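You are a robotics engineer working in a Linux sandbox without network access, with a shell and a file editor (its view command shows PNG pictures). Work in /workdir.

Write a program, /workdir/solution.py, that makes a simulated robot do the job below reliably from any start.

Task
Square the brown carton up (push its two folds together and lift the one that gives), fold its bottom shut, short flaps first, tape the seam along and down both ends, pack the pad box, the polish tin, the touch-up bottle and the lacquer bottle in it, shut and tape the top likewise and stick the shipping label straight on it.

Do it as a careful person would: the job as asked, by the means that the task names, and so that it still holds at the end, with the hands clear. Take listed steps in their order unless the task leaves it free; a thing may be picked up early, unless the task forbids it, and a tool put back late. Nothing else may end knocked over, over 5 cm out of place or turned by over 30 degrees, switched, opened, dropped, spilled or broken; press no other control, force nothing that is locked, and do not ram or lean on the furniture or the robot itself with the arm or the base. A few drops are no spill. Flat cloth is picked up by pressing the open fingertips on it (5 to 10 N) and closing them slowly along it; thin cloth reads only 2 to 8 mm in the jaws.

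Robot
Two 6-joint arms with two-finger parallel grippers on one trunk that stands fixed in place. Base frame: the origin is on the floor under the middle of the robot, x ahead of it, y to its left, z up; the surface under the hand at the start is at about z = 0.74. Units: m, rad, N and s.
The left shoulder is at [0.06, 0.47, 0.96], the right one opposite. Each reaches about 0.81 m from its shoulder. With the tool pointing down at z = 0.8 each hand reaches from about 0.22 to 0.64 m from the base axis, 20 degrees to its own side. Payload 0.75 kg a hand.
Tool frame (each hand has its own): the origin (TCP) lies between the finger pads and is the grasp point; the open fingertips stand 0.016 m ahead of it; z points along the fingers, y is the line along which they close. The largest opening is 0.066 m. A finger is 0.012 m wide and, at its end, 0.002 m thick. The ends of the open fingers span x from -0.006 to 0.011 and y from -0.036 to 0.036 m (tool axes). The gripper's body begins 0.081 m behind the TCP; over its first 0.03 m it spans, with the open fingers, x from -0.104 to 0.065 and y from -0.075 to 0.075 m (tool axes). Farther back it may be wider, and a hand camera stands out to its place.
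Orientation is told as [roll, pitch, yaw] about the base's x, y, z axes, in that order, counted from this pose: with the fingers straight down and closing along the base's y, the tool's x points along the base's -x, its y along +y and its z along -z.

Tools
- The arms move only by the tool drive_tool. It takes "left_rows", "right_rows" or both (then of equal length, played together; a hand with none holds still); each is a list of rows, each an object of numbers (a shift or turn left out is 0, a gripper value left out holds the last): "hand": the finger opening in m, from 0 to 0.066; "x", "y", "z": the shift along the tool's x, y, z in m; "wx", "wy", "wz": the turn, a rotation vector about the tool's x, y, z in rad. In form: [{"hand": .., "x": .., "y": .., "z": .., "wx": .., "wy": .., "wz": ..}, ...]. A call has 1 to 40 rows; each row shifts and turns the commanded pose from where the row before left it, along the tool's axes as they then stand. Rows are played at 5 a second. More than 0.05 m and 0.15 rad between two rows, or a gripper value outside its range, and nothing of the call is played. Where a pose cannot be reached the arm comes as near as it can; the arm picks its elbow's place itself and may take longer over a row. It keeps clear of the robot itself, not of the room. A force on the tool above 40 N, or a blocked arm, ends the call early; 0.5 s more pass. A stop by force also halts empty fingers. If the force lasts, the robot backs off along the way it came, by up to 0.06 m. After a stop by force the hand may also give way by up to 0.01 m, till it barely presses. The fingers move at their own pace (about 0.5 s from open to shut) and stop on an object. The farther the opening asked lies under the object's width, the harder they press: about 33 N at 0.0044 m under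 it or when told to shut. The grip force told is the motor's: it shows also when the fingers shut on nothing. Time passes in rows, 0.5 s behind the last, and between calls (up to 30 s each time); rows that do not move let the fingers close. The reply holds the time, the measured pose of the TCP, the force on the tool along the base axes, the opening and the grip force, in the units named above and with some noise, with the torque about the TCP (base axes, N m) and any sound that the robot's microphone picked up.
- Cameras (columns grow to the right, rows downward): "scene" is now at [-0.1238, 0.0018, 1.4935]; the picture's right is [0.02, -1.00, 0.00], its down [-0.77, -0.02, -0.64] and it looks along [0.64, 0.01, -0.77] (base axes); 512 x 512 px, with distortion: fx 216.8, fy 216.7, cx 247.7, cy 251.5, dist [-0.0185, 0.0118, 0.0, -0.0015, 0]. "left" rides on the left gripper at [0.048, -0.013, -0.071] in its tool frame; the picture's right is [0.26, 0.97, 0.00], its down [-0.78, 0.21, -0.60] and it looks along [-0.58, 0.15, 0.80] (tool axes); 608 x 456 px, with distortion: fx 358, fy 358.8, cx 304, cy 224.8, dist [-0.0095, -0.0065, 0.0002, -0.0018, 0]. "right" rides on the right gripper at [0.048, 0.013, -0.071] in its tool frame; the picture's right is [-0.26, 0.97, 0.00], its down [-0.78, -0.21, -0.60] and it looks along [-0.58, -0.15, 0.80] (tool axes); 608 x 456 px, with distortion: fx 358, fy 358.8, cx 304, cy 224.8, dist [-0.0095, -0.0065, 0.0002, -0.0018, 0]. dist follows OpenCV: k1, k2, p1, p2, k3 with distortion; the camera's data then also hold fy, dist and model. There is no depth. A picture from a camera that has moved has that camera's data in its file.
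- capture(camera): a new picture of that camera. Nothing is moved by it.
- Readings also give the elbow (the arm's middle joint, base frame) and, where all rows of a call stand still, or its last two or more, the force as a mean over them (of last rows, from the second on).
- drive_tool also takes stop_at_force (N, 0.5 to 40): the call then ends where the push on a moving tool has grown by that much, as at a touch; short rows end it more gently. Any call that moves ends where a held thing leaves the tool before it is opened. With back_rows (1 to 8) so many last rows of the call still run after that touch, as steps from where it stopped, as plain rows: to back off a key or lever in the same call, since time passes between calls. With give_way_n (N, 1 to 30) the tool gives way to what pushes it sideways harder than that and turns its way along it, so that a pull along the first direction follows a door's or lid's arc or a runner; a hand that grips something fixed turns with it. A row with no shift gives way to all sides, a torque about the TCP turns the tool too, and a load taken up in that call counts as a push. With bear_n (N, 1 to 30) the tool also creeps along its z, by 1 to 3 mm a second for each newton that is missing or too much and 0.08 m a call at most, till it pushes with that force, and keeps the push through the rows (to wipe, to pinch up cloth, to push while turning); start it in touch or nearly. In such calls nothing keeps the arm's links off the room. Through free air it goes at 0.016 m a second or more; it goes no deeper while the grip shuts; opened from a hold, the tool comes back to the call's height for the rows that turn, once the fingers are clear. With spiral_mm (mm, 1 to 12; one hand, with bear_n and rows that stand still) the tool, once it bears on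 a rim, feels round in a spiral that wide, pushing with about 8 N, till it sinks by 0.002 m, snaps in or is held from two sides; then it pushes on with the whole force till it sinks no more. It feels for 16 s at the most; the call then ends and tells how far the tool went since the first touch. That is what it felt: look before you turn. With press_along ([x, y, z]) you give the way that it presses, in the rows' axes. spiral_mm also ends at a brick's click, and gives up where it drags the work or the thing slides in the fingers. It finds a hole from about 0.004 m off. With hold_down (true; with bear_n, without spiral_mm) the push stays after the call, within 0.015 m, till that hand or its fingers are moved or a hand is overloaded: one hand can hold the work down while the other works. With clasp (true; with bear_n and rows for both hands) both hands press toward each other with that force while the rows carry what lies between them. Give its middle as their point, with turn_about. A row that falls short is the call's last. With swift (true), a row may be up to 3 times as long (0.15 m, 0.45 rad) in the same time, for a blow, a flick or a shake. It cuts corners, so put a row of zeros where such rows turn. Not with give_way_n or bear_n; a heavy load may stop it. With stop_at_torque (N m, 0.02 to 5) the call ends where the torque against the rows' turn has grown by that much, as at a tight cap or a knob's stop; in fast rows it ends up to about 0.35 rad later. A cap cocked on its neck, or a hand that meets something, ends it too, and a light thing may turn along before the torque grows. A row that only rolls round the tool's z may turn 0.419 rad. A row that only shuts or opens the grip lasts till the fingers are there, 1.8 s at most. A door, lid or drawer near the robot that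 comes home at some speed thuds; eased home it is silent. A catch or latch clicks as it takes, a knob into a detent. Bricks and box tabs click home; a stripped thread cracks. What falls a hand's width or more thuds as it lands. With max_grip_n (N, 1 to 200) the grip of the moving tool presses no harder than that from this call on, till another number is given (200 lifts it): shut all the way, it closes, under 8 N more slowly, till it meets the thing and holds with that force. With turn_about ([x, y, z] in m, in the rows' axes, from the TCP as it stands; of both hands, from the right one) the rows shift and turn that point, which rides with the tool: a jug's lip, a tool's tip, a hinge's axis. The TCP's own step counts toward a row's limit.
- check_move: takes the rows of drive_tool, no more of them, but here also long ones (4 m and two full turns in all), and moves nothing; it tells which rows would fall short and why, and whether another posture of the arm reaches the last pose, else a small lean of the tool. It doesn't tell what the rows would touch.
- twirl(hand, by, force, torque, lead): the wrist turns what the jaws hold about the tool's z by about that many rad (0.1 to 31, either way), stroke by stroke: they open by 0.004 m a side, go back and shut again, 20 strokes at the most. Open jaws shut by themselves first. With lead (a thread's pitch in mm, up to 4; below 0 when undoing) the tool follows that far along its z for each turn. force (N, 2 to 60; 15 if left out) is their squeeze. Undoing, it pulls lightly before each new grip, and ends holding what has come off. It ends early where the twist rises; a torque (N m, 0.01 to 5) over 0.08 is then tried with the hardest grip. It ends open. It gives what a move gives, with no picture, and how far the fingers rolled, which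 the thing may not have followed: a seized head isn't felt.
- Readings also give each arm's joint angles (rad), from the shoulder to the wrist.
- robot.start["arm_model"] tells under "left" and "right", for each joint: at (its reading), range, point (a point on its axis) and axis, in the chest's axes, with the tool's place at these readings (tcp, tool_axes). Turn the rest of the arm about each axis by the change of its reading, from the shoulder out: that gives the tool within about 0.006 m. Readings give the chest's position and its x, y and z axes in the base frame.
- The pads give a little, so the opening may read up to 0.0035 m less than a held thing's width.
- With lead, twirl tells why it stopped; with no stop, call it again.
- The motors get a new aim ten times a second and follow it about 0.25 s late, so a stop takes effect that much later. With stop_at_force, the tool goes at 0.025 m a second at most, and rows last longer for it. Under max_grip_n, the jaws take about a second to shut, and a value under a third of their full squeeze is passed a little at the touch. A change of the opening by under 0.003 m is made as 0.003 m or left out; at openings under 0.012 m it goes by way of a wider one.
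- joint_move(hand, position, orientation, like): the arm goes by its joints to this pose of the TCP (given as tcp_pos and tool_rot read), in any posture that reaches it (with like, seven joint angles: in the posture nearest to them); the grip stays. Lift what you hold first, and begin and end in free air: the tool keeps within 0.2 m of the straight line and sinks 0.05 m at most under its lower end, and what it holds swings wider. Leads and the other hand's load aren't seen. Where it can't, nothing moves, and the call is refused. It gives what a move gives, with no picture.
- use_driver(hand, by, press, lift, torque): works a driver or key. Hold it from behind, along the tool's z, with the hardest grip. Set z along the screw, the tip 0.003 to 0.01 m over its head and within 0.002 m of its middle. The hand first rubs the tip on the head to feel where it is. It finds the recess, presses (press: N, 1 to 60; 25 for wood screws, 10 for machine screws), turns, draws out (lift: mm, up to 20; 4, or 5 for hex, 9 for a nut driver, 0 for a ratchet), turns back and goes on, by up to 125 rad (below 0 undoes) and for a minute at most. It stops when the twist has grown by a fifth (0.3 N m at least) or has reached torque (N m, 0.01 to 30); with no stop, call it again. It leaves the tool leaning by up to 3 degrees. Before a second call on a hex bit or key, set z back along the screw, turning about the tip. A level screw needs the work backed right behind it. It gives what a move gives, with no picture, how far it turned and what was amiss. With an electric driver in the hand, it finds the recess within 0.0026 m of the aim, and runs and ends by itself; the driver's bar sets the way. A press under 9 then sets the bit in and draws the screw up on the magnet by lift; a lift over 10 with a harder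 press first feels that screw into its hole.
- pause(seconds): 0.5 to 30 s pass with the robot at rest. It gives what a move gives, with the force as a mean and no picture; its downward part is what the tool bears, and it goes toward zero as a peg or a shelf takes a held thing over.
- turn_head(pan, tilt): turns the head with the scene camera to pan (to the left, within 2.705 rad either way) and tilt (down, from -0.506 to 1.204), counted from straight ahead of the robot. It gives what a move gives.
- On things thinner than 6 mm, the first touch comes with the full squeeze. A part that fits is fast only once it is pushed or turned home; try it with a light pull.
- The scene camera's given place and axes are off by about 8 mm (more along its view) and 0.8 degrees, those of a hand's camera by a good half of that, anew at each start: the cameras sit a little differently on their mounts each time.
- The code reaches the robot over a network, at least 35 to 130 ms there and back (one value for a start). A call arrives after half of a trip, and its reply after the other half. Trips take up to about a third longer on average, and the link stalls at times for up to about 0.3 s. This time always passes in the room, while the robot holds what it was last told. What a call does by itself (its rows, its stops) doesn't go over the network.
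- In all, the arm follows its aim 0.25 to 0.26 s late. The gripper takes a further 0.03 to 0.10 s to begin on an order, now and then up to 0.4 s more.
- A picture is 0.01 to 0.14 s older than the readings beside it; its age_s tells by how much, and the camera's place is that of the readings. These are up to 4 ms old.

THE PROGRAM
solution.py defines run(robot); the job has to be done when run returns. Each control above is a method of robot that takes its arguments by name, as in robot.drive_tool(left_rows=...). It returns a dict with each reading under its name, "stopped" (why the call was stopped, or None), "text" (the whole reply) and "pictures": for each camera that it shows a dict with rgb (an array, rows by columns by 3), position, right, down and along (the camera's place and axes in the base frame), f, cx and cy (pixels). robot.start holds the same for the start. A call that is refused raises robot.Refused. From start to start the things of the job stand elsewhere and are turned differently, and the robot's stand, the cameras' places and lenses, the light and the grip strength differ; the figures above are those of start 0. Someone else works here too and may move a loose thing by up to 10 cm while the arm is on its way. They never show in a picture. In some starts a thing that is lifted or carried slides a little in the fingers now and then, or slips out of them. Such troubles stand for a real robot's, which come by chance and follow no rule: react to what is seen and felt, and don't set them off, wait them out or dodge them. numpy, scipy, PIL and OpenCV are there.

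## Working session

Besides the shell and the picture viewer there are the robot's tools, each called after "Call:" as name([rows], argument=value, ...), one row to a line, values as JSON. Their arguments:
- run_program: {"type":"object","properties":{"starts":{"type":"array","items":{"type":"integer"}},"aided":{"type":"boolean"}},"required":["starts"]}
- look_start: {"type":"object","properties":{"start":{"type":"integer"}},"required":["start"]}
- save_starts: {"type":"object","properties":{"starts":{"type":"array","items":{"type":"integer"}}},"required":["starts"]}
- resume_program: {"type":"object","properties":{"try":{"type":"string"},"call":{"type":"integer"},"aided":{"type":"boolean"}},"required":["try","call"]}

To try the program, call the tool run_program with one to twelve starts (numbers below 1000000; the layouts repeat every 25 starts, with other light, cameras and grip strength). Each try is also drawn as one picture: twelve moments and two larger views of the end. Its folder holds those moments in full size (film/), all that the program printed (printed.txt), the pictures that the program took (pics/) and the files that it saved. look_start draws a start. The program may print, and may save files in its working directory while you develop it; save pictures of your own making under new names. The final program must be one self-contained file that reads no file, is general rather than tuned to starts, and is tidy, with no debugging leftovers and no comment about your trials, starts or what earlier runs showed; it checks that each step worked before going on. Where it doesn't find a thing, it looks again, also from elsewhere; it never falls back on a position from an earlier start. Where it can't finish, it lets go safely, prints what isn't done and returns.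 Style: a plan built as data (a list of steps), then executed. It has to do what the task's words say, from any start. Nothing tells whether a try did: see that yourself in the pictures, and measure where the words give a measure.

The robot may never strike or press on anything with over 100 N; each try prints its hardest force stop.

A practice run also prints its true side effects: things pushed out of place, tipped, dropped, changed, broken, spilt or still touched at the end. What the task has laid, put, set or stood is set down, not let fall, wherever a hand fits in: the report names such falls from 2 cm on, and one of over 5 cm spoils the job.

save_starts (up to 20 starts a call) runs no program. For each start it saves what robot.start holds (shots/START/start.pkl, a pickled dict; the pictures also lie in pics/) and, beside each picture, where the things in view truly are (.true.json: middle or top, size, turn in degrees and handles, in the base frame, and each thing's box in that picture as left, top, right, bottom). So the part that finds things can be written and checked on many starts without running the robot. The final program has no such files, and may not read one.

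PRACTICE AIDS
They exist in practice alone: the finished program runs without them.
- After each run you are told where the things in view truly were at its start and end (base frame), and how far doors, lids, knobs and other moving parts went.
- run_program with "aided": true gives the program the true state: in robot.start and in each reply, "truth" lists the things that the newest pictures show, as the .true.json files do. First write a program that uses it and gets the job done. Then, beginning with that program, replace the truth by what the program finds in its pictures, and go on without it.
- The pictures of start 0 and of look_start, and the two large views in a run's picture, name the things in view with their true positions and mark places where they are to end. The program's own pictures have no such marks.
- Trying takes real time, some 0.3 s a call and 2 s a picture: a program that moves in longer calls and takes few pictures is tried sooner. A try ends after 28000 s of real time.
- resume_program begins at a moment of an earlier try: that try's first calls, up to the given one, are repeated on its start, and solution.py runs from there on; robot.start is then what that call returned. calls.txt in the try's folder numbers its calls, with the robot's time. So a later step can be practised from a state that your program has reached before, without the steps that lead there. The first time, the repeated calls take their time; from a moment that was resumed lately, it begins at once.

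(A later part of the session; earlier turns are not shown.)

```bash
cd /workdir && cat src/c_things.py
```

```text
# ---------------------------------------------------------------- what the things look like

LENGTH, WIDTH, HEIGHT, FLAP, CARD = 0.2, 0.14, 0.101, 0.07, 0.003
LABEL_LENGTH, LABEL_WIDTH, LABEL_HEIGHT = 0.09, 0.076, 0.815


def carton_shape(opened, upper=(0, 0, 0, 0), lower=0):
    """The carton about the middle of its upper rim, with x along its long walls.

    Its corners stand at the angle `opened`. The upper flaps, from the one at +x round to the one at -y, are folded in
    by the angles `upper`, and all lower flaps by `lower`.
    """
    long_wall, end_wall = vec(LENGTH, 0, 0), heading(opened) * WIDTH
    corners = [(x * long_wall + y * end_wall) / 2 for x, y in ((1, -1), (1, 1), (-1, 1), (-1, -1), (1, -1))]
    shape = []
    for first, second, angle, drop in zip(corners, corners[1:], upper, (CARD, 0, CARD, 0)):
        along, width = unit(second - first), norm(second - first)
        wall = Frame(first, np.c_[along, np.cross(UP, along), UP])
        shape += placed(wall, [cuboid('card', (-0.001, width + 0.001), (-CARD, 0), (drop - HEIGHT, -drop))])
        for z, tilt, reach in ((-drop, -angle, 0.0715), (drop - HEIGHT, lower, -0.0715)):
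            hinge = wall * Frame(UP * z, turn_about((1, 0, 0), tilt))
            shape += placed(hinge, [cuboid('card', (0.0025, width - 0.0025), (-CARD, 0), (0, reach))])
    return shape


def lying_shape(opened):
    """The carton on its side, about the middle of the wall that it lies on; y points to the left fold."""
    middle = vec(0, -WIDTH / 2 * cos(opened), CARD + WIDTH / 2 * sin(opened))
    axes = np.array([[0, 0, -1], [-1, 0, 0], [0, 1, 0]])
    return placed(Frame(middle - vec(HEIGHT / 2, 0, 0), axes), carton_shape(opened))


def bottle_shape(colour):
    return [drum(colour, ((0, 0.0135), (0.002, 0.0148), (0.0105, 0.0148))),
            drum('dark', ((0.0105, 0.0148), (0.0315, 0.0148))),
            drum(colour, ((0.0315, 0.0148), (0.05, 0.0148), (0.057, 0.0112))),
            drum('dark', ((0.057, 0.0108), (0.073, 0.0108)))]


def gun_shape():
    """About the roller, with x away from the handle, y toward the roll and z up as the gun lies."""
    handle = [(x, 0.0316 + y, z) for x in (-0.2945, -0.165) for wide, high in ((0.011, 0.0118), (0.0073, 0.0155))
              for y in (-wide, wide) for z in (-high, high)]
    return [Part('red', np.array(handle)), drum('amber', ((-0.024, 0.0546), (0.024, 0.0546)), *ROLL[:2]),
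            drum('red', ((0.0235, 0.0378),), *ROLL[:2])]


def label_shape():
    """About its middle, with x along its length, from the end that stands over the feeder's edge."""
    return [cuboid('paper', (-LABEL_LENGTH / 2, LABEL_LENGTH / 2), (-LABEL_WIDTH / 2, LABEL_WIDTH / 2), (0,))]


# A thing shows as a patch of `colour` and `size` at `spot`. Its frame lies at the height `z`, turned by one of `turns`,
# and it takes up `spans`. A good's frame lies in the middle of its underside, and `fallen` tells how it may lie over.
Thing = namedtuple('Thing', 'name shape colour spot size z turns spans fallen', defaults=((),))


def upright(name, shape, colour, length, width, height):
    turns, fallen = (0,), [Frame(vec(-height / 2, 0, length / 2), turn_about((0, 1, 0), 90))]
    if length > width:
        turns = range(0, 180, 10)
        fallen.append(Frame(vec(0, height / 2, width / 2), turn_about((1, 0, 0), 90)))
    return Thing(name, shape, colour, UP * 0.6 * height, (length + width) / 2, TABLE, turns,
                 [((-length / 2, length / 2), (-width / 2, width / 2), (0, height))], fallen)


def is_round(thing):
    return len(thing.turns) == 1


ROLL = vec(-0.1047, 0.0597, 0.024)
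SLITS = [cuboid('dark', (way * 0.056, way * 0.114), (-0.0427, -0.0373), (0.0113,)) for way in (-1, 1)]
PEEL_BAR = [cuboid('paper', (-0.021, -0.014), (-0.05, 0.05), (0,))]
FLAT = Thing('carton', lying_shape(2) + SLITS, 'card', vec(0, -0.07, 0.01), 0.25, TABLE, range(-60, 61, 5), None)
GUN = Thing('tape gun', gun_shape(), 'red', ROLL, 0.07, TABLE + 0.029, range(-60, 61, 5),
            [((-0.185, 0.013), (-0.013, 0.114), (-0.029, 0.029)), ((-0.296, -0.16), (0.02, 0.043), (-0.029, 0.016))])
LABEL = Thing('label', label_shape() + PEEL_BAR, 'paper', ZERO, 0.08, LABEL_HEIGHT, range(-70, 71, 7),
              [((-0.02, 0.101), (-0.06, 0.06), (TABLE - LABEL_HEIGHT, 0)), ((-0.045, 0), (-0.038, 0.038), (-0.003, 0))])
PAD_BOX = upright('pad box', [cuboid('yellow', (-0.035, 0.035), (-0.021, 0.021), (0, 0.028))], 'yellow',
                  0.07, 0.042, 0.028)
TIN = upright('polish tin', [drum('teal', ((0, 0.0258), (0.0255, 0.0258)))], 'teal', 0.052, 0.052, 0.026)
TOUCH_UP = upright('touch-up bottle', bottle_shape('red'), 'red', 0.03, 0.03, 0.074)
LACQUER = upright('lacquer bottle', bottle_shape('white'), 'white', 0.03, 0.03, 0.074)
GOODS = (PAD_BOX, TIN, TOUCH_UP, LACQUER)
ALL_ROUND = range(0, 360, 12)
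FLAT_HEIGHT = 0.012


# ---------------------------------------------------------------- finding things

class Job:
    """The robot, and what it knows of the things on the table."""

    def __init__(self, robot):
        self.body = Body(robot)
        self.eyes = Eyes(self.body)
        self.attempt = 0                # how often the step in hand has been tried before
        self.places = {}                # name: the frame in which a loose thing was last seen or set down
        self.sure = set()               # the names of those that are taken to be there still
        self.held = {}                  # side: the thing in that hand, and the tool in the thing's frame
        self.gun_home = None            # where the tape gun is to go back to
        self.pinch = None               # the pitch and skew with which the label is held
        self.table_errors = dict.fromkeys(SIDES, 0.0)       # how much too high each hand finds the table beside it
        self.carton = None              # the carton's frame
        self.shape = None               # its shape as last seen
        self.stands = False
        self.opened = 2                 # the angle of its corners
        self.flaps = vec(0, 0, 0, 0)    # how far its upper flaps are folded in
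        self.lower = 0                  # and its lower ones

    def note(self, thing, frame):
        self.places[thing.name] = frame
        self.sure.add(thing.name)
        self.body.things[thing.name] = [block(frame, *span) for span in thing.spans]

    def note_backdrop(self, x):
        """Nothing is known of what stands beyond the things of the job, so the arms keep out of there."""
        foot = Frame(vec(x, 0, TABLE), turn_about((0, 1, 0), 22))
        self.body.things['backdrop'] = [block(foot, (0, 0.3), (-1, 1), (0, 0.3))]

    def is_on_carton(self, point):
        """Whether a good at this place stands on the carton while that is still flat."""
        ball = vec(*point[:2], TABLE, 0.001)
        return self.opened == 2 and gaps_to_blocks(ball[None], self.body.things['carton']).min() < 0

    def footing(self, thing, point):
        """A level frame at this place, at the height that the thing has there."""
        return level(*point[:2], thing.z + FLAT_HEIGHT * (thing in GOODS and self.is_on_carton(point)), 0)


def hunt(job, thing, views):
    """The places where the views may show a thing, the likeliest first.

    Round things are tried all over the table, the others round the patches of their colour, and so are fallen goods.
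    """
    def is_free(point, margin):
        return (0.2 < point[0] < 0.8 and -0.95 < point[1] < 0.8
                and not (taken and gaps_to_blocks(np.r_[point, margin][None], taken).min() < 0))

    def patches(colour, size, height, count):
        each_view = ([p for p in blobs(view, colour, size, thing.z + height) if is_free(p, 0)] for view in views)
        return [p for some in each_view for p in some[:count]]

    def tried(rest, seeds, radius, turns):
        shape, step = placed(rest, thing.shape), 0.002 + 0.03 * thing.size
        results = (seek(views, shape, job.footing(thing, seed), radius, step, turns) for seed in seeds)
        return [(score, frame * rest) for score, frame in results]

    passable = {thing.name, 'backdrop', 'unknown'}
    if job.opened == 2 and thing.name in job.places:
        passable.add('carton')
    taken = [b for name, blocks in job.body.things.items() if name not in passable for b in blocks]
    if is_round(thing):
        seeds = itertools.product(np.arange(0.23, 0.8, 0.06), np.arange(-0.93, 0.76, 0.06))
        options = tried(BASE, seeds, 0.032, thing.turns)
    else:
        seeds = patches(thing.colour, thing.size, thing.spot[2], 4)
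        options = tried(Frame(-thing.spot * (1, 1, 0), np.eye(3)), seeds, 0.012 + 0.3 * thing.size, thing.turns)
    for rest in thing.fallen if thing.name in job.places else ():
        colours = dict.fromkeys(part.colour for part in thing.shape)
        seeds = [p for colour in colours for p in patches(colour, 0.7 * thing.size, rest.p[2], 3 * len(colours))]
        options += tried(rest, seeds, 0.036, ALL_ROUND)
    found = []
    for score, frame in sorted(options, key=lambda option: -option[0]):
        spot = frame.at(*thing.spot)
        if score > 0.2 and is_free(spot, 0.008) and all(norm(spot - f.at(*thing.spot)) > 0.028 for f in found):
            found.append(frame)
    return found


def sighting(thing, views, guess, radius, turns):
    """How well the views bear a thing out at a guess or within `radius` of it, and its place there."""
    def fitted(near):
        result = fit(views, lambda v: (placed(near.moved(v[:3], v[3]), shape), frames_of(views)),
                     np.zeros(4), (0.006, 0.006, 0.002, 8 if has_yaw else 0.01), (0.006, 0.003, 0.002))
        x, y, _, angle = result.values
        return result.support * (result.seen > 25), near.moved((x, y, 0), angle) * centring

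    centring, has_yaw = Frame(-thing.spot, np.eye(3)), not (is_round(thing) and guess.is_upright)
    shape, centre = placed(centring, thing.shape), guess * centring.inverse
    _, best = seek(views, shape, centre, radius, max(radius / 12, 0.002), turns if has_yaw else (0,))
    return max(fitted(centre), fitted(best), key=lambda option: option[0])


def surest(*sightings):
    support, frame = max(sightings, key=lambda option: option[0])
    return frame if support > 0.45 else None


def measure(thing, views, guess, radius, turns=(0,)):
    """A thing's place near a guess, if the views bear it out; else None."""
    return surest(sighting(thing, views, guess, radius, turns))


def measure_good(good, views, footing, radius):
    """A good's place near this footing, whether it stands or has fallen over; or None."""
    standing = sighting(good, views, footing, radius, good.turns)
    rests = good.fallen if standing[0] < 0.8 else ()
    return surest(standing, *(sighting(good, views, footing * rest, radius, ALL_ROUND) for rest in rests))


def views_of(job, spot, distance):
    """Two pictures of a place, from either side, by the hand that is nearer to it."""
    side = 'left' if spot[1] > 0 else 'right'
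    outward = unit((spot - SHOULDER[side]) * (1, 1, 0))
    if abs(job.body.arms[OTHER[side]].way.p[1] - spot[1]) < 0.3:
        job.body.rest(OTHER[side])
    return [job.eyes.peer(side, spot, yawed(angle) @ outward * 0.7 - UP, distance) for angle in (-35, 35)]


def inspect(job, thing, guess):
    """Looks at a supposed place from near by; returns the thing's place, or None."""
    spot = guess.at(*thing.spot)
    views = views_of(job, spot, 0.2 + thing.size)
    if thing in GOODS:
        return measure_good(thing, views, job.footing(thing, spot), 0.035)
    return measure(thing, views, guess, 0.035, range(-21, 22, 3))


def overviews(job):
    """Ever new pictures of the table, from the head and from both hands."""
    eyes = job.eyes
    for x, y in ((0.53, 0.14), (0.45, 0.6), (0.4, 0.3)):
        job.body.rest(*SIDES)
        views = [eyes.snap('scene')]
        eyes.go({side: eyes.near_stance(side, vec(x, -y * sign, TABLE), vec(x - 0.05, 0.3 * sign, -1), 0.45)
                 for side, sign in INWARD.items()})
        yield views + [eyes.snap(side) for side in SIDES]


def guesses(job, thing):
    if last := job.places.get(thing.name):
        yield last
        yield from hunt(job, thing, views_of(job, last.at(*thing.spot), 0.38))[:2]
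    for views in overviews(job):
        yield from hunt(job, thing, views)[:3]


def locate(job, thing):
    """Makes sure of where a thing is: first where it was last, then wherever something like it shows; else None."""
    job.sure.discard(thing.name)
    for guess in guesses(job, thing):
        if frame := inspect(job, thing, guess):
            job.note(thing, frame)
            return frame
    return None


def find(job, thing):
    frame = locate(job, thing)
    require(frame, f'the {thing.name} is not to be seen')
    return frame


def is_near(frame, goal, distance, angle):
    return norm((frame.p - goal.p)[:2]) < distance and math.degrees(norm(turn_between(frame.R, goal.R))) < angle


def confirm(job, thing, side):
    """A last look from the hand that is about to take a thing, or has just left it."""
    job.sure.discard(thing.name)
    last = job.places[thing.name]
    frame = measure(thing, [job.eyes.snap(side)], last, 0.04, range(-18, 19, 6))
    require(frame and is_near(frame, last, 0.012, 10), f'the {thing.name} is not where it was')
    job.note(thing, frame)
    return frame


def forget_held(job, side):
    """Takes a hand to be empty; what it held may lie anywhere under it."""
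    thing, hold = job.held.pop(side)
    job.body.arms[side].load = EMPTY
    if thing in GOODS:
        job.places[thing.name] = job.footing(thing, (job.body.tool(side) * hold.inverse).p)
    if thing is not LABEL:
        job.note(thing, job.places[thing.name])
    job.sure.discard(thing.name)


def watch(job, target):
    """Pictures of the carton from the head and from both hands."""
    eyes = job.eyes
    eyes.go({side: eyes.near_stance(side, target, vec(0.35, 0.7 * INWARD[side], -1), 0.36) for side in SIDES})
    return [eyes.snap(camera) for camera in ('scene', *SIDES)]


def look_at_carton(job, shape_for, guesses, spread):
    """Measures the carton's place and the numbers that `shape_for` takes, which it returns.

    It goes by the first of the guesses at them, and tries the others and a wider search only where that fails.
    """
    def attempt(values, radius, turns):
        _, near = seek(views, shape_for(*values), frame, radius, max(radius / 12, 0.004), turns)
        result = fit(views, lambda v: (placed(near * level(*v[:2], 0, v[2]), shape_for(*v[3:])), frames_of(views)),
                     (0, 0, 0, *values), (0.01, 0.01, 6, *spread), (0.025, 0.015, 0.008, 0.004, 0.003))
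        return result, near * level(*result.values[:2], 0, result.values[2])

    frame, guess = job.carton, guesses[0]
    for _ in range(3):
        views = watch(job, frame.place(corners_of(shape_for(*guess)).mean(0)))
        fits = [attempt(guess, 0.02, range(-12, 13, 4))]
        if fits[0][0].support < 0.77:
            fits += [attempt(other, 0.13, range(-48, 49, 6)) for other in guesses]
        best, found = max(fits, key=lambda option: (option[0].support - 0.45) * option[0].seen)
        moved, frame, guess = norm(found.p - frame.p), found, best.values[3:]
        if best.support > 0.55 and moved < 0.04:
            job.carton, job.shape = frame, shape_for(*guess)
            return guess
    raise Failure('the carton is not as it should be')


def confirm_carton(job, *sides):
    """Makes sure, by the head's camera and those of these hands, that the carton has stayed where it was."""
    views = [job.eyes.snap(camera) for camera in ('scene', *sides) if camera not in job.held]
    result = fit(views, lambda v: (placed(job.carton * level(*v[:2], 0, v[2]), job.shape), frames_of(views)),
                 ZERO, (0.01, 0.01, 5), (0.015, 0.008, 0.004))
    require(result.support > 0.35 and norm(result.values * (1, 1, 0.002)) < 0.012, 'the carton has been moved')


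def approach_carton(job, pose, *runs, sides=SIDES):
    """Brings the hands to where these runs of keys begin."""
    job.body.approach(sides, pose, *runs)
    confirm_carton(job, *sides)


# A place for the carton. It gives way to the right, by up to `give`, till the ball `elbow_room` in its frame is free.
Site = namedtuple('Site', 'frame elbow_room give')


def place_at(job, site):
    others = job.body.things.get(GUN.name, []) + job.body.things[LABEL.name]
    for shift in np.arange(0, site.give, 0.005):
        frame = Frame(site.frame.p - (0, shift, 0), site.frame.R)
        if gaps_to_blocks(np.r_[frame.at(*site.elbow_room[:3]), site.elbow_room[3]][None], others).min() > 0:
            break
    return frame


def find_flat(job):
    for pan, tilt in ((0, 0.9), (0.5, 0.9), (-0.5, 0.9), (0, 0.6)):
        job.body.order('turn_head', pan=pan, tilt=tilt)
        view = job.eyes.snap('scene')
        for guess in hunt(job, FLAT, [view])[:1]:
            return view, guess
    raise Failure('the carton is not to be seen')


def calibrate(job):
    """Finds the flat carton, and learns from it how far the arms' and the cameras' readings are off."""
    body, eyes = job.body, job.eyes
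    body.things['unknown'] = [block(BASE, (0.1, 1), (-1, 1), (TABLE, TABLE + 0.08))]
    body.rest(*SIDES)
    view, guess = find_flat(job)
    job.note_backdrop(guess.p[0] + 0.34)
    views = [view]
    for side in SIDES:
        views += eyes.circle(side, guess.at(*FLAT.spot), 12)
        body.rest(side)
    frame, support = eyes.calibrate(views, FLAT.shape, guess)
    require(support > 0.7, 'the pictures of the flat carton do not agree')
    job.carton, job.shape = frame, FLAT.shape
    note_lying(job)


def is_calibrated(job):
    return job.carton is not None


def survey(job):
    """Finds all other things: roughly from afar, so that the arms keep clear of them, and then from near by."""
    views = next(overviews(job))
    for thing in (GUN, LABEL, *GOODS):
        for guess in hunt(job, thing, views)[:1]:
            job.note(thing, guess)
    job.sure.clear()
    job.note_backdrop(0.8)
    for thing in (LABEL, GUN, *sorted(GOODS, key=lambda g: -job.places.get(g.name, BASE).p[1])):
        job.note_backdrop(max([job.places.get(LABEL.name, job.carton).p[0] + 0.12]
                              + [job.places[g.name].p[0] + 0.045 for g in GOODS if g.name in job.places]))
        find(job, thing)
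    del job.body.things['unknown']


def has_surveyed(job):
    return 'unknown' not in job.body.things
```

```bash
cd /workdir && cat src/b_drive.py; cat dev/hook.py
```

```text
# ---------------------------------------------------------------- moving the arms

# Where the tool is to be, how its fingers stand (None: as they are) and what it is to push with.
Way = namedtuple('Way', 'p R opening force', defaults=(None, ZERO))

# What a hand holds: the balls that fill it out, its mass and middle, the point that it works with, and how far from
# the shoulder the wrist may go with it. On a straighter arm the elbow's friction would read as an overload.
Load = namedtuple('Load', 'balls mass middle point reach', defaults=(0.0, ZERO, ZERO, 0.598))
EMPTY = Load(np.zeros((0, 4)))

FIXTURES = [block(BASE, (0, 2), (-2, 2), (TABLE - 0.1, TABLE)),         # the table
            block(BASE, (-0.4, 0.19), (-0.62, 0.62), (0.79, DECK)),     # the robot's deck
            block(BASE, (-0.1, 0.16), (0.37, 0.57), (DECK, 0.92)),      # the arms' feet
            block(BASE, (-0.1, 0.16), (-0.57, -0.37), (DECK, 0.92)),
            block(BASE, (-0.3, -0.06), (-0.08, 0.08), (DECK, 1.6))]     # the head's post
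CLEARANCE = 0.025
STRAIGHT = 0.15                 # rows cannot steer a wrist that is bent by less


def fingertips_at(point, R, corner=TIP_MIDDLE, opening=None, force=ZERO):
    return Way(point - R @ vec(corner, 0, TIP), R, opening, force)


def raised(way, height):
    return way._replace(p=way.p + UP * height)


def rows_between(first, second, step):
    """How many rows the move from one way to another takes."""
    return max(norm(second.p - first.p) / step, norm(turn_between(first.R, second.R)) / min(0.12, 8 * step))


def ways_through(side, pose, keys):
    return [pose(side, *key) for a, b in zip(keys, keys[1:]) for key in np.linspace(a, b, 13)]


class Arm(Linkage):
    """One arm: where it is meant to be, and the aim that gets its soft, misread joints there."""

    def __init__(self, side, reply):
        super().__init__(side)
        self.load = EMPTY
        self.opening = WIDE
        self.restart(reply)

    def restart(self, reply):
        """Takes the arm as it stands; its aim is no longer known exactly."""
        self.aim = self.read_tool(reply)
        self.q = self.read_joints(reply)
        self.slack = np.zeros(6)        # which way each joint last moved
        self.trim = np.zeros(6)
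        self.force = ZERO
        self.rows = math.inf            # how many have been played since the aim was last known

    def read_tool(self, reply):
        R = Rotation.from_euler('xyz', reply[self.side + '_tool_rot']).as_matrix() @ HAND_DOWN
        return Frame(vec(*reply[self.side + '_tcp_pos']), R)

    def read_joints(self, reply):
        rough = np.delete(vec(*reply[self.side + '_joint angles']), 2)
        fine = AS_DRAWN[self.side].joints_near(self.read_tool(reply), rough)
        return fine if fine is not None and np.abs(fine - rough).max() < 0.05 else rough

    @property
    def way(self):
        return Way(*self.posture(self.q).tool)

    def balls(self, q=None, opening=None):
        on_hand = np.r_[hand_balls(self.opening if opening is None else opening), self.load.balls]
        return arm_balls(self.posture(self.q if q is None else q), on_hand)

    def eased(self, way):
        """The way, tilted a little about the point that it works with where the wrist would be out of reach."""
        point, wrist = way.p + way.R @ self.load.point, way.p - way.R[:, 2] * HAND
        axis = np.cross(wrist - point, unit(self.shoulder - wrist))
        tilt = turn(unit(axis) * np.clip((norm(self.shoulder - wrist) - self.load.reach) / norm(axis), 0, 0.15))
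        return way._replace(p=point + tilt @ (way.p - point), R=tilt @ way.R)

    def advance(self, q, force):
        """Goes on to the next joint angles and returns the aim for them."""
        now = self.posture(q)
        weight = weight_torques(now)
        friction = FRICTION + FRICTION_BY_LOAD * np.abs(weight)
        self.slack = np.clip(self.slack + 2 * (q - self.q) / friction, -1, 1)
        self.q, self.force = q, force
        torque = joint_torques(now, now.tool.place(self.load.point), force)
        torque += joint_torques(now, now.tool.place(self.load.middle), 9.81 * self.load.mass * UP)
        lead = self.slack * friction - SAG * weight + torque / STIFFNESS + self.trim
        self.aim = AS_DRAWN[self.side].posture(q + lead).tool
        return self.aim


class Body:
    """Both arms, moved in true coordinates and round the things on the table."""

    def __init__(self, robot):
        self.robot = robot
        self.reply = robot.start
        self.arms = {side: Arm(side, self.reply) for side in SIDES}
        self.things = {}                # name: the blocks that it takes up
        self.sounds = []
        self.at_rest = True
        self.random = np.random.default_rng(0)

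    # readings

    def tool(self, side):
        arm = self.arms[side]
        return arm.posture(arm.read_joints(self.reply)).tool

    def miss(self, side):
        """From where the tool is meant to be to where it is."""
        return self.tool(side).p - self.arms[side].way.p

    def opening(self, side):
        return self.reply[side + '_opening']

    def order(self, control, **arguments):
        """Calls one of the robot's controls; a call that is refused, stopped or falls short is a failure."""
        try:
            reply = getattr(self.robot, control)(**arguments)
        except self.robot.Refused as refusal:
            trouble = str(refusal)
        else:
            self.reply, self.at_rest = reply, control == 'pause'
            for line in reply['text'].splitlines():
                if line.startswith('heard:'):
                    self.sounds += [sound.strip() for sound in line[6:].split(',')]
            trouble = reply['stopped'] or ('out of reach' in reply['text'] and 'a hand fell short')
        if trouble:
            for arm in self.arms.values():
                arm.restart(self.reply)
            raise Failure(trouble)

    # moves that are given row by row

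    def play(self, tracks, **options):
        """Plays, for each side, a list of (joint angles, opening, force)."""
        length = max(len(track) for track in tracks.values())
        rows = {side: [] for side in tracks}
        for i in range(length):
            steps = {}
            for side, track in tracks.items():
                arm, (q, opening, force) = self.arms[side], track[min(i, len(track) - 1)]
                before = arm.aim
                after = arm.advance(q, force)
                steps[side] = before.R, after.p - before.p, turn_between(before.R, after.R), opening
            parts = 1 + int(max(max(norm(shift) / 0.048, norm(spin) / 0.145) for _, shift, spin, _ in steps.values()))
            for side, (R, shift, spin, opening) in steps.items():
                for part in range(parts):
                    values = np.r_[shift @ R @ turn(spin * part / parts), spin] / parts
                    rows[side].append(dict(zip(('x', 'y', 'z', 'wx', 'wy', 'wz'), values.tolist())))
                    if opening is not None:
                        rows[side][-1]['hand'] = self.arms[side].opening = float(opening)
        for side in rows:
            self.arms[side].rows += len(rows[side])
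        for first in range(0, len(rows[side]), 40):
            self.order('drive_tool', **{s + '_rows': r[first:first + 40] for s, r in rows.items()}, **options)

    def follow(self, ways, **options):
        """Plays, for each side, a list of ways, one a row."""
        tracks = {}
        for side, track in ways.items():
            joints = self.arms[side].trace(track, self.arms[side].q)
            require(joints, f'the {side} hand cannot reach')
            tracks[side] = [(q, way.opening, way.force) for q, way in zip(joints, track)]
        self.play(tracks, **options)

    def sweep(self, sides, pose, keys, step=0.008):
        """Moves through `pose(side, *key)` as its numbers run evenly from key to key."""
        keys = [vec(*key) for key in keys]
        between, joints = [], {side: [self.arms[side].q] for side in sides}
        for first, last in zip(keys, keys[1:]):
            count = 1
            for side in sides:
                ways = [self.arms[side].eased(pose(side, *key)) for key in np.linspace(first, last, 13)]
                joints[side] = self.arms[side].trace(ways, joints[side][-1])
                require(joints[side], f'the {side} hand cannot reach')
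                count = max(count, sum(rows_between(a, b, step) for a, b in zip(ways, ways[1:])),
                            norm(ways[-1].force - ways[0].force) / 2.5,
                            12 * np.abs(np.diff(joints[side], axis=0)).max() / 0.2)
            between += list(np.linspace(first, last, math.ceil(count - 0.01) + 1)[1:])
        self.follow({side: [self.arms[side].eased(pose(side, *key)) for key in between] for side in sides})

    def glide(self, goals, step=0.02, **options):
        """Moves each side's tool in a straight line to its way."""
        starts = {side: self.arms[side].way._replace(force=self.arms[side].force) for side in goals}
        count = max(max(rows_between(starts[s], goals[s], step), norm(goals[s].force - starts[s].force) / 4, 1)
                    for s in goals)
        shares = np.linspace(0, 1, math.ceil(count - 0.01) + 1)[1:]
        self.follow({side: [Way(a.p + (b.p - a.p) * k, a.R @ turn(turn_between(a.R, b.R) * k), b.opening,
                                a.force + (b.force - a.force) * k) for k in shares]
                     for side, a, b in ((s, starts[s], goals[s]) for s in goals)}, **options)

    def shift(self, side, by, step=0.02):
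        way = self.arms[side].way
        self.glide({side: way._replace(p=way.p + by)}, step)

    def grip(self, side, opening, **options):
        arm = self.arms[side]
        self.play({side: [(arm.q, opening, arm.force)] * 4}, **options)

    def wait(self, seconds):
        self.order('pause', seconds=seconds)

    def settle(self, *sides):
        """Works off what the joints still lack; for hands in free air."""
        for _ in range(3):
            tracks = {}
            for side in sides:
                arm = self.arms[side]
                lack = arm.q - arm.read_joints(self.reply)
                if norm(self.miss(side)) > 0.0012 or np.abs(lack).max() > 0.012:
                    slack = np.where(np.abs(lack) > 0.002, np.sign(lack), arm.slack)
                    arm.trim = np.clip(arm.trim + lack * (slack * arm.slack > 0), -0.02, 0.02)
                    arm.slack = slack
                    tracks[side] = [(arm.q, None, arm.force)] * 2
            if not tracks:
                return
            self.play(tracks)

    # moves through free air

    def blocks(self, ignore=()):
        return FIXTURES + [b for name, blocks in self.things.items() if name not in ignore for b in blocks]

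    def room(self, side, q, opening=None, ignore=()):
        """The gaps from an arm, set so, to all blocks and to the other arm."""
        balls = self.arms[side].balls(q, opening)
        return np.r_[gaps_to_blocks(balls, self.blocks(ignore)), gap_between(balls, self.arms[OTHER[side]].balls())]

    def route(self, side, goal, opening):
        """Joint angles to pass through on a short, free way to `goal`, with the elbow kept bent."""
        arm, start = self.arms[side], self.arms[side].q
        ends = [(self.room(side, q, opening), arm.posture(q).tool.p) for q in (start, goal)]
        lowest = np.r_[JOINT_LOW[:2], min(start[2], goal[2], 1.0), JOINT_LOW[3:]]

        def is_free(a, b):
            for q in np.linspace(a, b, 3 + int(np.abs(b - a).max() / 0.04))[1:-1]:
                place = arm.posture(q).tool.p
                needed = np.minimum(*(gaps + 0.15 * norm(place - end) for gaps, end in ends)) - 0.004
                if (self.room(side, q, opening) < np.minimum(needed, CLEARANCE)).any():
                    return False
            return True

        def nearby(q, spread):
            tool = arm.posture(q).tool
            moved = tool.p + UP * self.random.uniform(0, 0.2) - tool.R[:, 2] * self.random.uniform(0, 0.06)
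            found = arm.joints_near(Frame(moved + self.random.normal(0, spread, 3), tool.R), q)
            usable = leeway(found) > 0.03 and np.abs(found - q).max() < 1.5
            return np.clip(found if usable else q + self.random.normal(0, 4 * spread, 6), lowest, JOINT_HIGH)

        def detours():
            for spread in np.linspace(0.005, 0.15, 600):
                path = [start, nearby(start, spread), nearby((start + goal) / 2, spread), nearby(goal, spread), goal]
                if all(is_free(a, b) for a, b in zip(path, path[1:])):
                    for i in (2, 1, 1):
                        if i + 1 < len(path) and is_free(path[i - 1], path[i + 1]):
                            del path[i]
                    yield path

        def length(path):
            places = [arm.posture(q).tool.p for a, b in zip(path, path[1:]) for q in np.linspace(a, b, 5)]
            return sum(map(norm, np.diff(places, axis=0)))

        paths = [[start, goal]] if is_free(start, goal) else list(itertools.islice(detours(), 3))
        require(paths, f'no free way for the {side} arm')
        return min(paths, key=length)[1:]

    def jump(self, side, q):
        """Goes a short way by the joints. The aim is given in absolute terms, so rows count from a known pose again."""
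        arm = self.arms[side]
        arm.trim = np.zeros(6)
        aim = arm.advance(q, ZERO)
        orientation = Rotation.from_matrix(aim.R @ HAND_DOWN).as_euler('xyz')
        self.order('joint_move', hand=side, position=aim.p.tolist(), orientation=orientation.tolist(),
                   like=np.insert(q, 2, 0).tolist())
        arm.rows = 0

    def anchor(self, *free_sides):
        """Gives an arm its aim anew where that is lost, or where it is free and its rows' errors may have added up."""
        for side, arm in self.arms.items():
            if arm.rows == math.inf or (arm.rows > 250 and side in free_sides):
                self.jump(side, np.clip(arm.q, JOINT_LOW + 0.03, JOINT_HIGH - 0.03))

    def track_to(self, side, ways, step):
        arm, way = self.arms[side], ways[0]
        ahead, _ = arm.best_track(ways)
        require(ahead, f'the {side} hand cannot reach')
        path = [arm.q] + self.route(side, ahead[0], max(arm.opening, way.opening or 0))
        track = []
        for a, b in zip(path, path[1:]):
            tools = [arm.posture(q).tool for q in np.linspace(a, b, 11)]
            count = max(10 * max(rows_between(u, v, step) for u, v in zip(tools, tools[1:])),
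                        np.abs(b - a).max() / 0.15)
            track += [(q, way.opening, ZERO) for q in np.linspace(a, b, 2 + int(count))[1:]]
        return track

    def straight_rows(self, side, track):
        """For each row of a track, whether the wrist is straight at its start or its end."""
        bends = np.abs([self.arms[side].q[4]] + [q[4] for q, _, _ in track])
        return np.minimum(bends[1:], bends[:-1]) < STRAIGHT

    def go_together(self, tracks):
        """Whether both arms can play their tracks at the same time."""
        gaps = [gap_between(*(self.arms[s].balls(t[min(i, len(t) - 1)][0], WIDE) for s, t in tracks.items()))
                for i in range(max(map(len, tracks.values())))]
        return (min(gaps) >= min(CLEARANCE, gaps[0] - 0.004, gaps[-1] - 0.004)
                and not any(self.straight_rows(side, track).any() for side, track in tracks.items()))

    def travel(self, goals, step=0.035):
        """Takes each side's tool through free air to the first of its ways, in a posture that suits them all."""
        self.anchor(*goals)
        for side in goals:
            self.arms[side].trim = np.zeros(6)
        if len(goals) == 2:
            tracks = {side: self.track_to(side, ways, step) for side, ways in goals.items()}
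            if self.go_together(tracks):
                self.play(tracks)
                return
        for side, ways in goals.items():
            track = self.track_to(side, ways, step)
            for straight, group in itertools.groupby(zip(self.straight_rows(side, track), track), lambda pair: pair[0]):
                rows = [row for _, row in group]
                for q, _, _ in reversed(rows[::-5]) if straight else ():
                    self.jump(side, q)
                self.play({side: rows[-1:] if straight else rows})

    def approach(self, sides, pose, *runs):
        """Travels to where these runs of keys begin."""
        keys = [key for run in runs for key in run]
        self.travel({side: list(map(self.arms[side].eased, ways_through(side, pose, keys))) for side in sides})

    def rest(self, *sides):
        """Takes hands up and to their own side, out of the other's and the head's way."""
        self.travel({side: [Way(vec(0.3, -0.42 * INWARD[side], 1.06), HAND_DOWN)] for side in sides})


# ======== dev only
import pickle, glob, time, traceback, sys, io
np.set_printoptions(suppress=True, linewidth=200, precision=3)
LOGF = [None]; JOB = [None]; LASTFIT = [None]; WATCH = []
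def log(*a):
    if LOGF[0] is None: LOGF[0] = open('log.txt', 'w')
    print(*a, file=LOGF[0], flush=True)
def short(n): return n.replace('brown carton', 'c').replace(' ', '_')
def caller(k=2, n=2):
    f, o = sys._getframe(k), []
    while f and len(o) < n:
        if f.f_code.co_name not in ('g', 'call', 'play', 'follow', 'order', 'snap', '<listcomp>', '<genexpr>'): o.append(f.f_code.co_name)
        f = f.f_back
    return '<'.join(o)
class Proxy:
    def __init__(s, robot, n=0):
        s._r = robot; s.start = robot.start; s.Refused = robot.Refused; s.n = n; s.T = {}; s.ncap = 0; s.last = robot.start; s.seen = {}; s.note(robot.start, '')
    def note(s, r, name):
        if not r.get('truth'): return
        s.T = {short(x['name']): x for x in r['truth']}
        for k, x in s.T.items():
            if 'centre' in x and 'yaw' in x:
                o = s.seen.get(k); held = JOB[0] and any(short(t.name) in k for t, _ in JOB[0].held.values())
                if o and not held and not o[2] and (norm(vec(*o[0]['centre']) - x['centre']) > .004 or abs(o[0].get('tilt', 0) - x.get('tilt', 0)) > 8) and (k != 'c' or 'sweep' not in caller(3, 1)):
                    log('   MOVED #%d-%d' % (o[1], s.n), k, o[0]['centre'], o[0]['yaw'], '->', x['centre'], x['yaw'], 'tilt', x.get('tilt'), caller(3, 3))
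                s.seen[k] = x, s.n, held
    def __getattr__(s, name):
        if name.startswith('_'): raise AttributeError(name)
        f = getattr(s._r, name)
        def call(**k):
            r = f(**k); s.n += 1; s.note(r, name)
            if name == 'capture':
                c = k['camera']; pickle.dump(dict(cam=c, tag=caller(2, 2), n=s.n, pic=r['pictures'][c], rep={a: v for a, v in s.last.items() if a not in ('pictures', 'text', 'truth')}, truth=r.get('truth')), open('cap%03d.pkl' % s.ncap, 'wb')); s.ncap += 1
            else:
                s.last = r
                for l in r['text'].split('\n'):
                    if l and not l.startswith(('left_', 'right_', 'time:', 'chest ', 'head pan', 'left joints allow', 'right joints allow', 'stops so far', 'truth')): log('   > #%d' % s.n, l[:200], '|', caller(2, 2))
            return r
        return call
def mm(v): return '(%s)' % ' '.join('%d' % round(x * 1000) for x in v)
def carton_truth():
    t = JOB[0].body.robot.T; o = sorted('%s=%d' % (''.join(w[0] for w in n.replace('back', 'k').split('_')[1:3]), x['now']) for n, x in t.items() if 'now' in x and (abs(x['now']) > 1.5 or 'wall' in n) and 'back_wall' not in n and 'right_wall' not in n)
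    if 'c_left_wall' in t and 'c_right_wall' in t and t['c_left_wall']['now'] > 45: o.append('mid' + mm((vec(*t['c_left_wall']['centre']) + t['c_right_wall']['centre']) / 2))
    if 'c' in t: o.append('c%s y%d t%d' % (mm(t['c']['centre']), t['c']['yaw'], t['c']['tilt']))
    return ' '.join(o)
def thing_truth(name):
    x = next((x for k, x in JOB[0].body.robot.T.items() if k.endswith(short(name))), None)
    if not x: return None
    if 'gun' in name: return level(*x['centre'], x['yaw']) * level(.1415, -.0505, 0, 0), x['tilt']
    return level(*x['centre'][:2], x['foot_top_z'][0], x['yaw'] + 90 * ('label' in name)), x['tilt']
def stamp(): r = JOB[0].body.robot; return '#%d c%d' % (r.n, r.ncap)
def _wrap(name):
    f = getattr(Body, name)
    def g(self, *a, **k):
        try: return f(self, *a, **k)
        finally:
            if JOB[0] is not None and not (name == 'wait' and (a or [k.get('seconds')])[0] < 1):
                for c in WATCH: self.robot.capture(camera=c)
                log('  ', stamp(), caller(2, 1), ','.join('%.3g' % v for v in a[2][-1]) if name == 'sweep' else 'wait', carton_truth(), '| miss', *[mm(self.miss(s)) for s in SIDES], 'op', mm([self.opening(s) for s in SIDES]), roller_truth())
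    setattr(Body, name, g)
_wrap('sweep'); _wrap('wait')
_fit = fit
def fit(views, model, guess, *a, **k):
    r = _fit(views, model, guess, *a, **k); who = caller(2, 1)
    if who == 'fitted' and (LASTFIT[0] is None or r.support * (r.seen > 25) >= LASTFIT[0].support): LASTFIT[0] = r
    if who != 'fitted' and JOB[0]: log('   fit', stamp(), who, 'sup %.2f seen %d' % (r.support, r.seen), r.values[:9])
    return r
_sighting = sighting
def sighting(thing, views, guess, *a, **k):
    LASTFIT[0] = None; s, r = _sighting(thing, views, guess, *a, **k); t = thing_truth(thing.name); f = LASTFIT[0]
    mid = UP * thing.spans[0][2][1] / 2 if thing in GOODS else ZERO; x = next((x for k, x in JOB[0].body.robot.T.items() if k.endswith(short(thing.name))), None)
    log('   meas', stamp(), caller(3, 2), thing.name, 'pose%d' % np.abs(guess.R[2, ::-1]).argmax(), 'sup %.2f seen %d' % (f.support, f.seen), '%s y%d' % (mm(r.p), r.yaw), t and ('err %s y%.1f' % (mm(r.at(*mid) - x['centre'] if thing in GOODS else r.p - t[0].p), 0 if is_round(thing) else wrap(r.yaw - t[0].yaw, 180))), t and 'tilt %d' % t[1])
    return s, r
_hunt = hunt
def hunt(job, thing, views, **k):
    r = _hunt(job, thing, views, **k); t = thing_truth(thing.name)
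    log('   hunt', stamp(), thing.name, *['%s y%d' % (mm(f.p[:2]), f.yaw) for f in r[:3]], '| true', t and '%s y%d' % (mm(t[0].p), t[0].yaw)); return r
_look = look_at_carton
def look_at_carton(job, *a):
    r = None
    try: r = _look(job, *a); return r
    finally: log('   LOOK', stamp(), mm(job.carton.p), 'y%.1f' % job.carton.yaw, None if r is None else np.round(r).astype(int), '| true', carton_truth())
_carry = carry
def carry(job, good, side, hold, goal):
    log('   carry', good.name, side, 'lean %d' % np.degrees(np.arccos(-hold.R[2, 2])), mm(job.places[good.name].p), '->', mm(goal.p)); _carry(job, good, side, hold, goal)
_let_go = let_go
def let_go(job):
    log('   LET GO', stamp(), 't=%d' % job.body.reply['time']); _let_go(job)
_print = print
class P_(pickle.Pickler):
    def persistent_id(s, o):
        if o is EMPTY: return 'EMPTY'
        if isinstance(o, Thing): return next(k for k, v in globals().items() if v is o)
        if (isinstance(o, type) or callable(o)) and getattr(o, '__name__', None) in globals() and globals()[o.__name__] is o: return o.__name__
class U_(pickle.Unpickler):
    def persistent_load(s, n): return globals()[n]
def save(job, text):
    r = job.body.robot; job.body.robot = None; rep = job.body.reply; job.body.reply = {k: v for k, v in rep.items() if k != 'pictures'}
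    with open('state_%04d_%d.pkl' % (r.n, round(rep['left_tcp_pos'][0] * 1e4) * 100000 + round(abs(rep['right_tcp_pos'][1]) * 1e4)), 'wb') as f: P_(f).dump((job, text))
    job.body.robot = r; job.body.reply = rep
def load(robot, path):
    job, text = U_(open(path, 'rb')).load(); job.body.robot = Proxy(robot, int(path.split('state_')[1][:4])); return job, text
def logged(f, kind):
    def action(job):
        try: r = f(job)
        except Failure as x:
            log('   FAIL', stamp(), str(x)[:110], '@', '>'.join(x.name for x in traceback.extract_tb(sys.exc_info()[2])[1:] if x.name not in ('g', 'require', 'call', 'order', 'play', 'follow'))); raise
        if kind and not r: log('   FAIL check', stamp())
        return r
    return action
def carry_on(job, steps):
    for step in steps:
        save(job, step.text); log('##', step.text, stamp(), 't=%d' % job.body.reply['time'])
        if not carry_out(job, step._replace(action=logged(step.action, 0), check=logged(step.check, 1), tries=min(step.tries, TRIES))):
            print('Not done:', step.text); return False
        if step.text == UNTIL: break
    save(job, 'end'); log('## end', stamp(), 't=%d' % job.body.reply['time']); return True
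def start_number():
    import os, re
    m = re.search(r'start(\d+)', os.getcwd()); return m and int(m.group(1))
def begin(robot):
    if RESUME is None: job, text = Job(Proxy(robot)), PLAN[0].text
    else:
        r = RESUME
        if isinstance(r, dict):
            st = start_number()
            if st is None:
                pic = next(iter(robot.start['pictures'].values()))
                def same(st):
                    run, call = r[st]; L = open('/workdir/runs/%03d_start%d/log.txt' % (run, st)).read(); c = int(L.split('#%d c' % call)[-1].split()[0])
                    d = pickle.load(open('/workdir/runs/%03d_start%d/cap%03d.pkl' % (run, st, c - 1), 'rb')); return norm(vec(*d['pic']['position']) - pic['position']) + abs(d['pic']['f'] - pic['f'])
                st = min(r, key=same)
            r = r[st][0], st, r[st][1]
        job, text = load(robot, glob.glob('/workdir/runs/%03d_start%d/state_%04d_*.pkl' % r)[0]); log('resumed', r)
        for k, v in dict(attempt=0, sure=set(job.places), gun_home=None, pinch=None, stands=job.carton is not None and job.carton.p[2] > .8).items():
            if not hasattr(job, k): setattr(job, k, v)
        for a in job.body.arms.values():
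            if not hasattr(a, 'rows'): a.rows = 999
    JOB[0] = job; return job, text
def run(robot):
    job, text = begin(robot); texts = [s.text for s in PLAN]
    if carry_on(job, PLAN[texts.index(FROM or text):]): print('done')
RESUME = None; FROM = None; UNTIL = None; TRIES = 9
def stepwise(n_rows, cams=()):
    """split sweeps of the named callers into short pieces, with logs"""
    play = Body.play
    def g(self, tracks, **k):
        L = max(map(len, tracks.values()))
        if not any(w in caller(2, 3) for w in SPLIT): return play(self, tracks, **k)
        for i in range(0, L, n_rows):
            play(self, {s: t[i:i + n_rows] for s, t in tracks.items()}, **k)
            for c in cams: self.robot.capture(camera=c)
            log('     .', stamp(), i, EXTRA[0]())
    Body.play = g
SPLIT = []; EXTRA = [lambda: carton_truth() + ' | ' + ' '.join(mm(JOB[0].body.miss(s)) for s in SIDES)]
def true_box():
    t = JOB[0].body.robot.seen; T = JOB[0].body.robot.T; job = JOB[0]
    if job.carton and 'c_left_wall' in T and 'c_right_wall' in T:
        a, b = vec(*T['c_left_wall']['centre']), vec(*T['c_right_wall']['centre']); yaw = job.carton.yaw + wrap(azimuth_of(a - b) - job.carton.yaw, 180)
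        job.true_box = level(*((a + b) / 2)[:2], job.carton.p[2], yaw)
    return getattr(job, 'true_box', None)
def roller_truth():
    job = JOB[0]; t = job.body.robot.T.get('red_tape_gun'); box = true_box()
    if not t or not box or 'left' not in job.held or job.held['left'][0] is not GUN or 'handles' not in t: return ''
    mine = job.body.tool('left') * job.held['left'][1].inverse
    def res(v):
        g = nudged(mine, v); return np.r_[(g.at(-.1415, .0505, 0) - t['centre']) / .0005, (g.at(-.2345, .0335, 0) - t['handles'][0]) / .0005, (np.degrees(np.arccos(g.R[2, 2])) - t['tilt']) / .5, v[:3] / .05]
    g = nudged(mine, least_squares(res, np.zeros(6)).x); L = box.inverse * g
    return 'ROLLER %s pitch %d roll %d yaw %d | mine %s' % (mm(L.p - UP * CARD), np.degrees(np.arctan2(-L.R[2, 0], -L.R[0, 0])), np.degrees(np.arcsin(L.R[2, 2])), np.degrees(np.arcsin(L.R[0, 2])), mm(job.carton.local(mine.p) - UP * CARD))
```

```bash
cd /workdir && export OMP_NUM_THREADS=1 OPENBLAS_NUM_THREADS=1; cat runs/097_start114/printed.txt; cat runs/097_start119/printed.txt; cat dev/tapes.py; python dev/tapes.py 097 112 113 115 116 117 118; cp /tmp/m.png /tmp/m1.png; python dev/tapes.py 097 119 120 121 122 123; cp /tmp/m.png /tmp/m2.png
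```

```text
Trying to set the goods aside: stopped in row 5 (right hand): the held thing left the tool; the commanded pose is now the measured one.
Trying to tape the bottom: stopped in row 5 (left hand): the held thing left the tool; the commanded pose is now the measured one.
Trying to turn it over: stopped in row 27 (left hand): the force on the tool passed its limit at 40 N (the readings are from after the stop); the commanded pose is now the measured one.
Trying to turn it over: stopped in row 22 (left hand): the force on the tool passed its limit at 49 N (the readings are from after the stop); the commanded pose is now the measured one.
Trying to turn it over: stopped in row 23 (left hand): the force on the tool passed its limit at 40 N (the readings are from after the stop); the commanded pose is now the measured one.
Trying to turn it over: stopped in row 23 (left hand): the force on the tool passed its limit at 48 N (the readings are from after the stop); the commanded pose is now the measured one.
Not done: turn it over; spread the top's long flaps; pack the pad box; pack the polish tin; pack the touch-up bottle; pack the lacquer bottle; fold the top's short flaps; fold the top's long flaps; tape the top; stick the label on; put the tape gun back; take the hands away
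Trying to set the goods aside: the pad box is not where it was.
Trying to set the goods aside: stopped in row 2 (right hand): the force on the tool passed its limit at 40 N (the readings are from after the stop); the commanded pose is now the measured one.
Letting go: stopped in row 1 (right hand): the force on the tool passed its limit at 40 N (the readings are from after the stop); the commanded pose is now the measured one.
The carton is packed, taped and labelled.
# sheet of the seam close-ups (bottom left/right, top left/right) and last label view of unaided tries: tapes.py RUN START...
import sys,glob,os,re
from PIL import Image,ImageDraw
run=sys.argv[1]; starts=sys.argv[2:]; W,H=300,225
sheet=Image.new('RGB',(5*W,H*len(starts)))
for r,s in enumerate(starts):
    d='/workdir/runs/%s_start%s/pics/'%(run,s)
    P={int(f.split('_')[0]):f for f in os.listdir(d) if f.endswith('png') and not f.startswith('000')}
    pairs=[n for n in sorted(P) if 'left' in P[n] and 'right' in P.get(n+1,'') and n-1 not in P and n>300]
    groups=[]
    for n in pairs:
        if groups and n-groups[-1][-1]<130: groups[-1].append(n)
        else: groups.append([n])
    print(s,groups)
    picks=[n+k for g in groups[:2] for n in [g[-1]] for k in (0,1)]; picks+=[None]*(4-len(picks))+[max(P)]
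    for c,n in enumerate(picks):
        if n is None: continue
        im=Image.open(d+P[n]).convert('RGB'); im=im.crop((104,60,504,360)) if c<4 else im.crop((104,60,504,360))
        im=im.resize((W,H),Image.LANCZOS); ImageDraw.Draw(im).text((3,3),'%s %s'%(s,P[n]),fill=(0,255,255)); sheet.paste(im,(c*W,r*H))
sheet.save('/tmp/m.png')
112 [[499], [840]]
113 [[548], [882]]
115 [[548], [881]]
116 [[522], [854]]
117 [[540], [917]]
118 [[498], [828]]
119 [[576], [922]]
120 [[537], [876]]
121 [[519], [860]]
122 [[503], [840]]
123 [[521], [863]]
```

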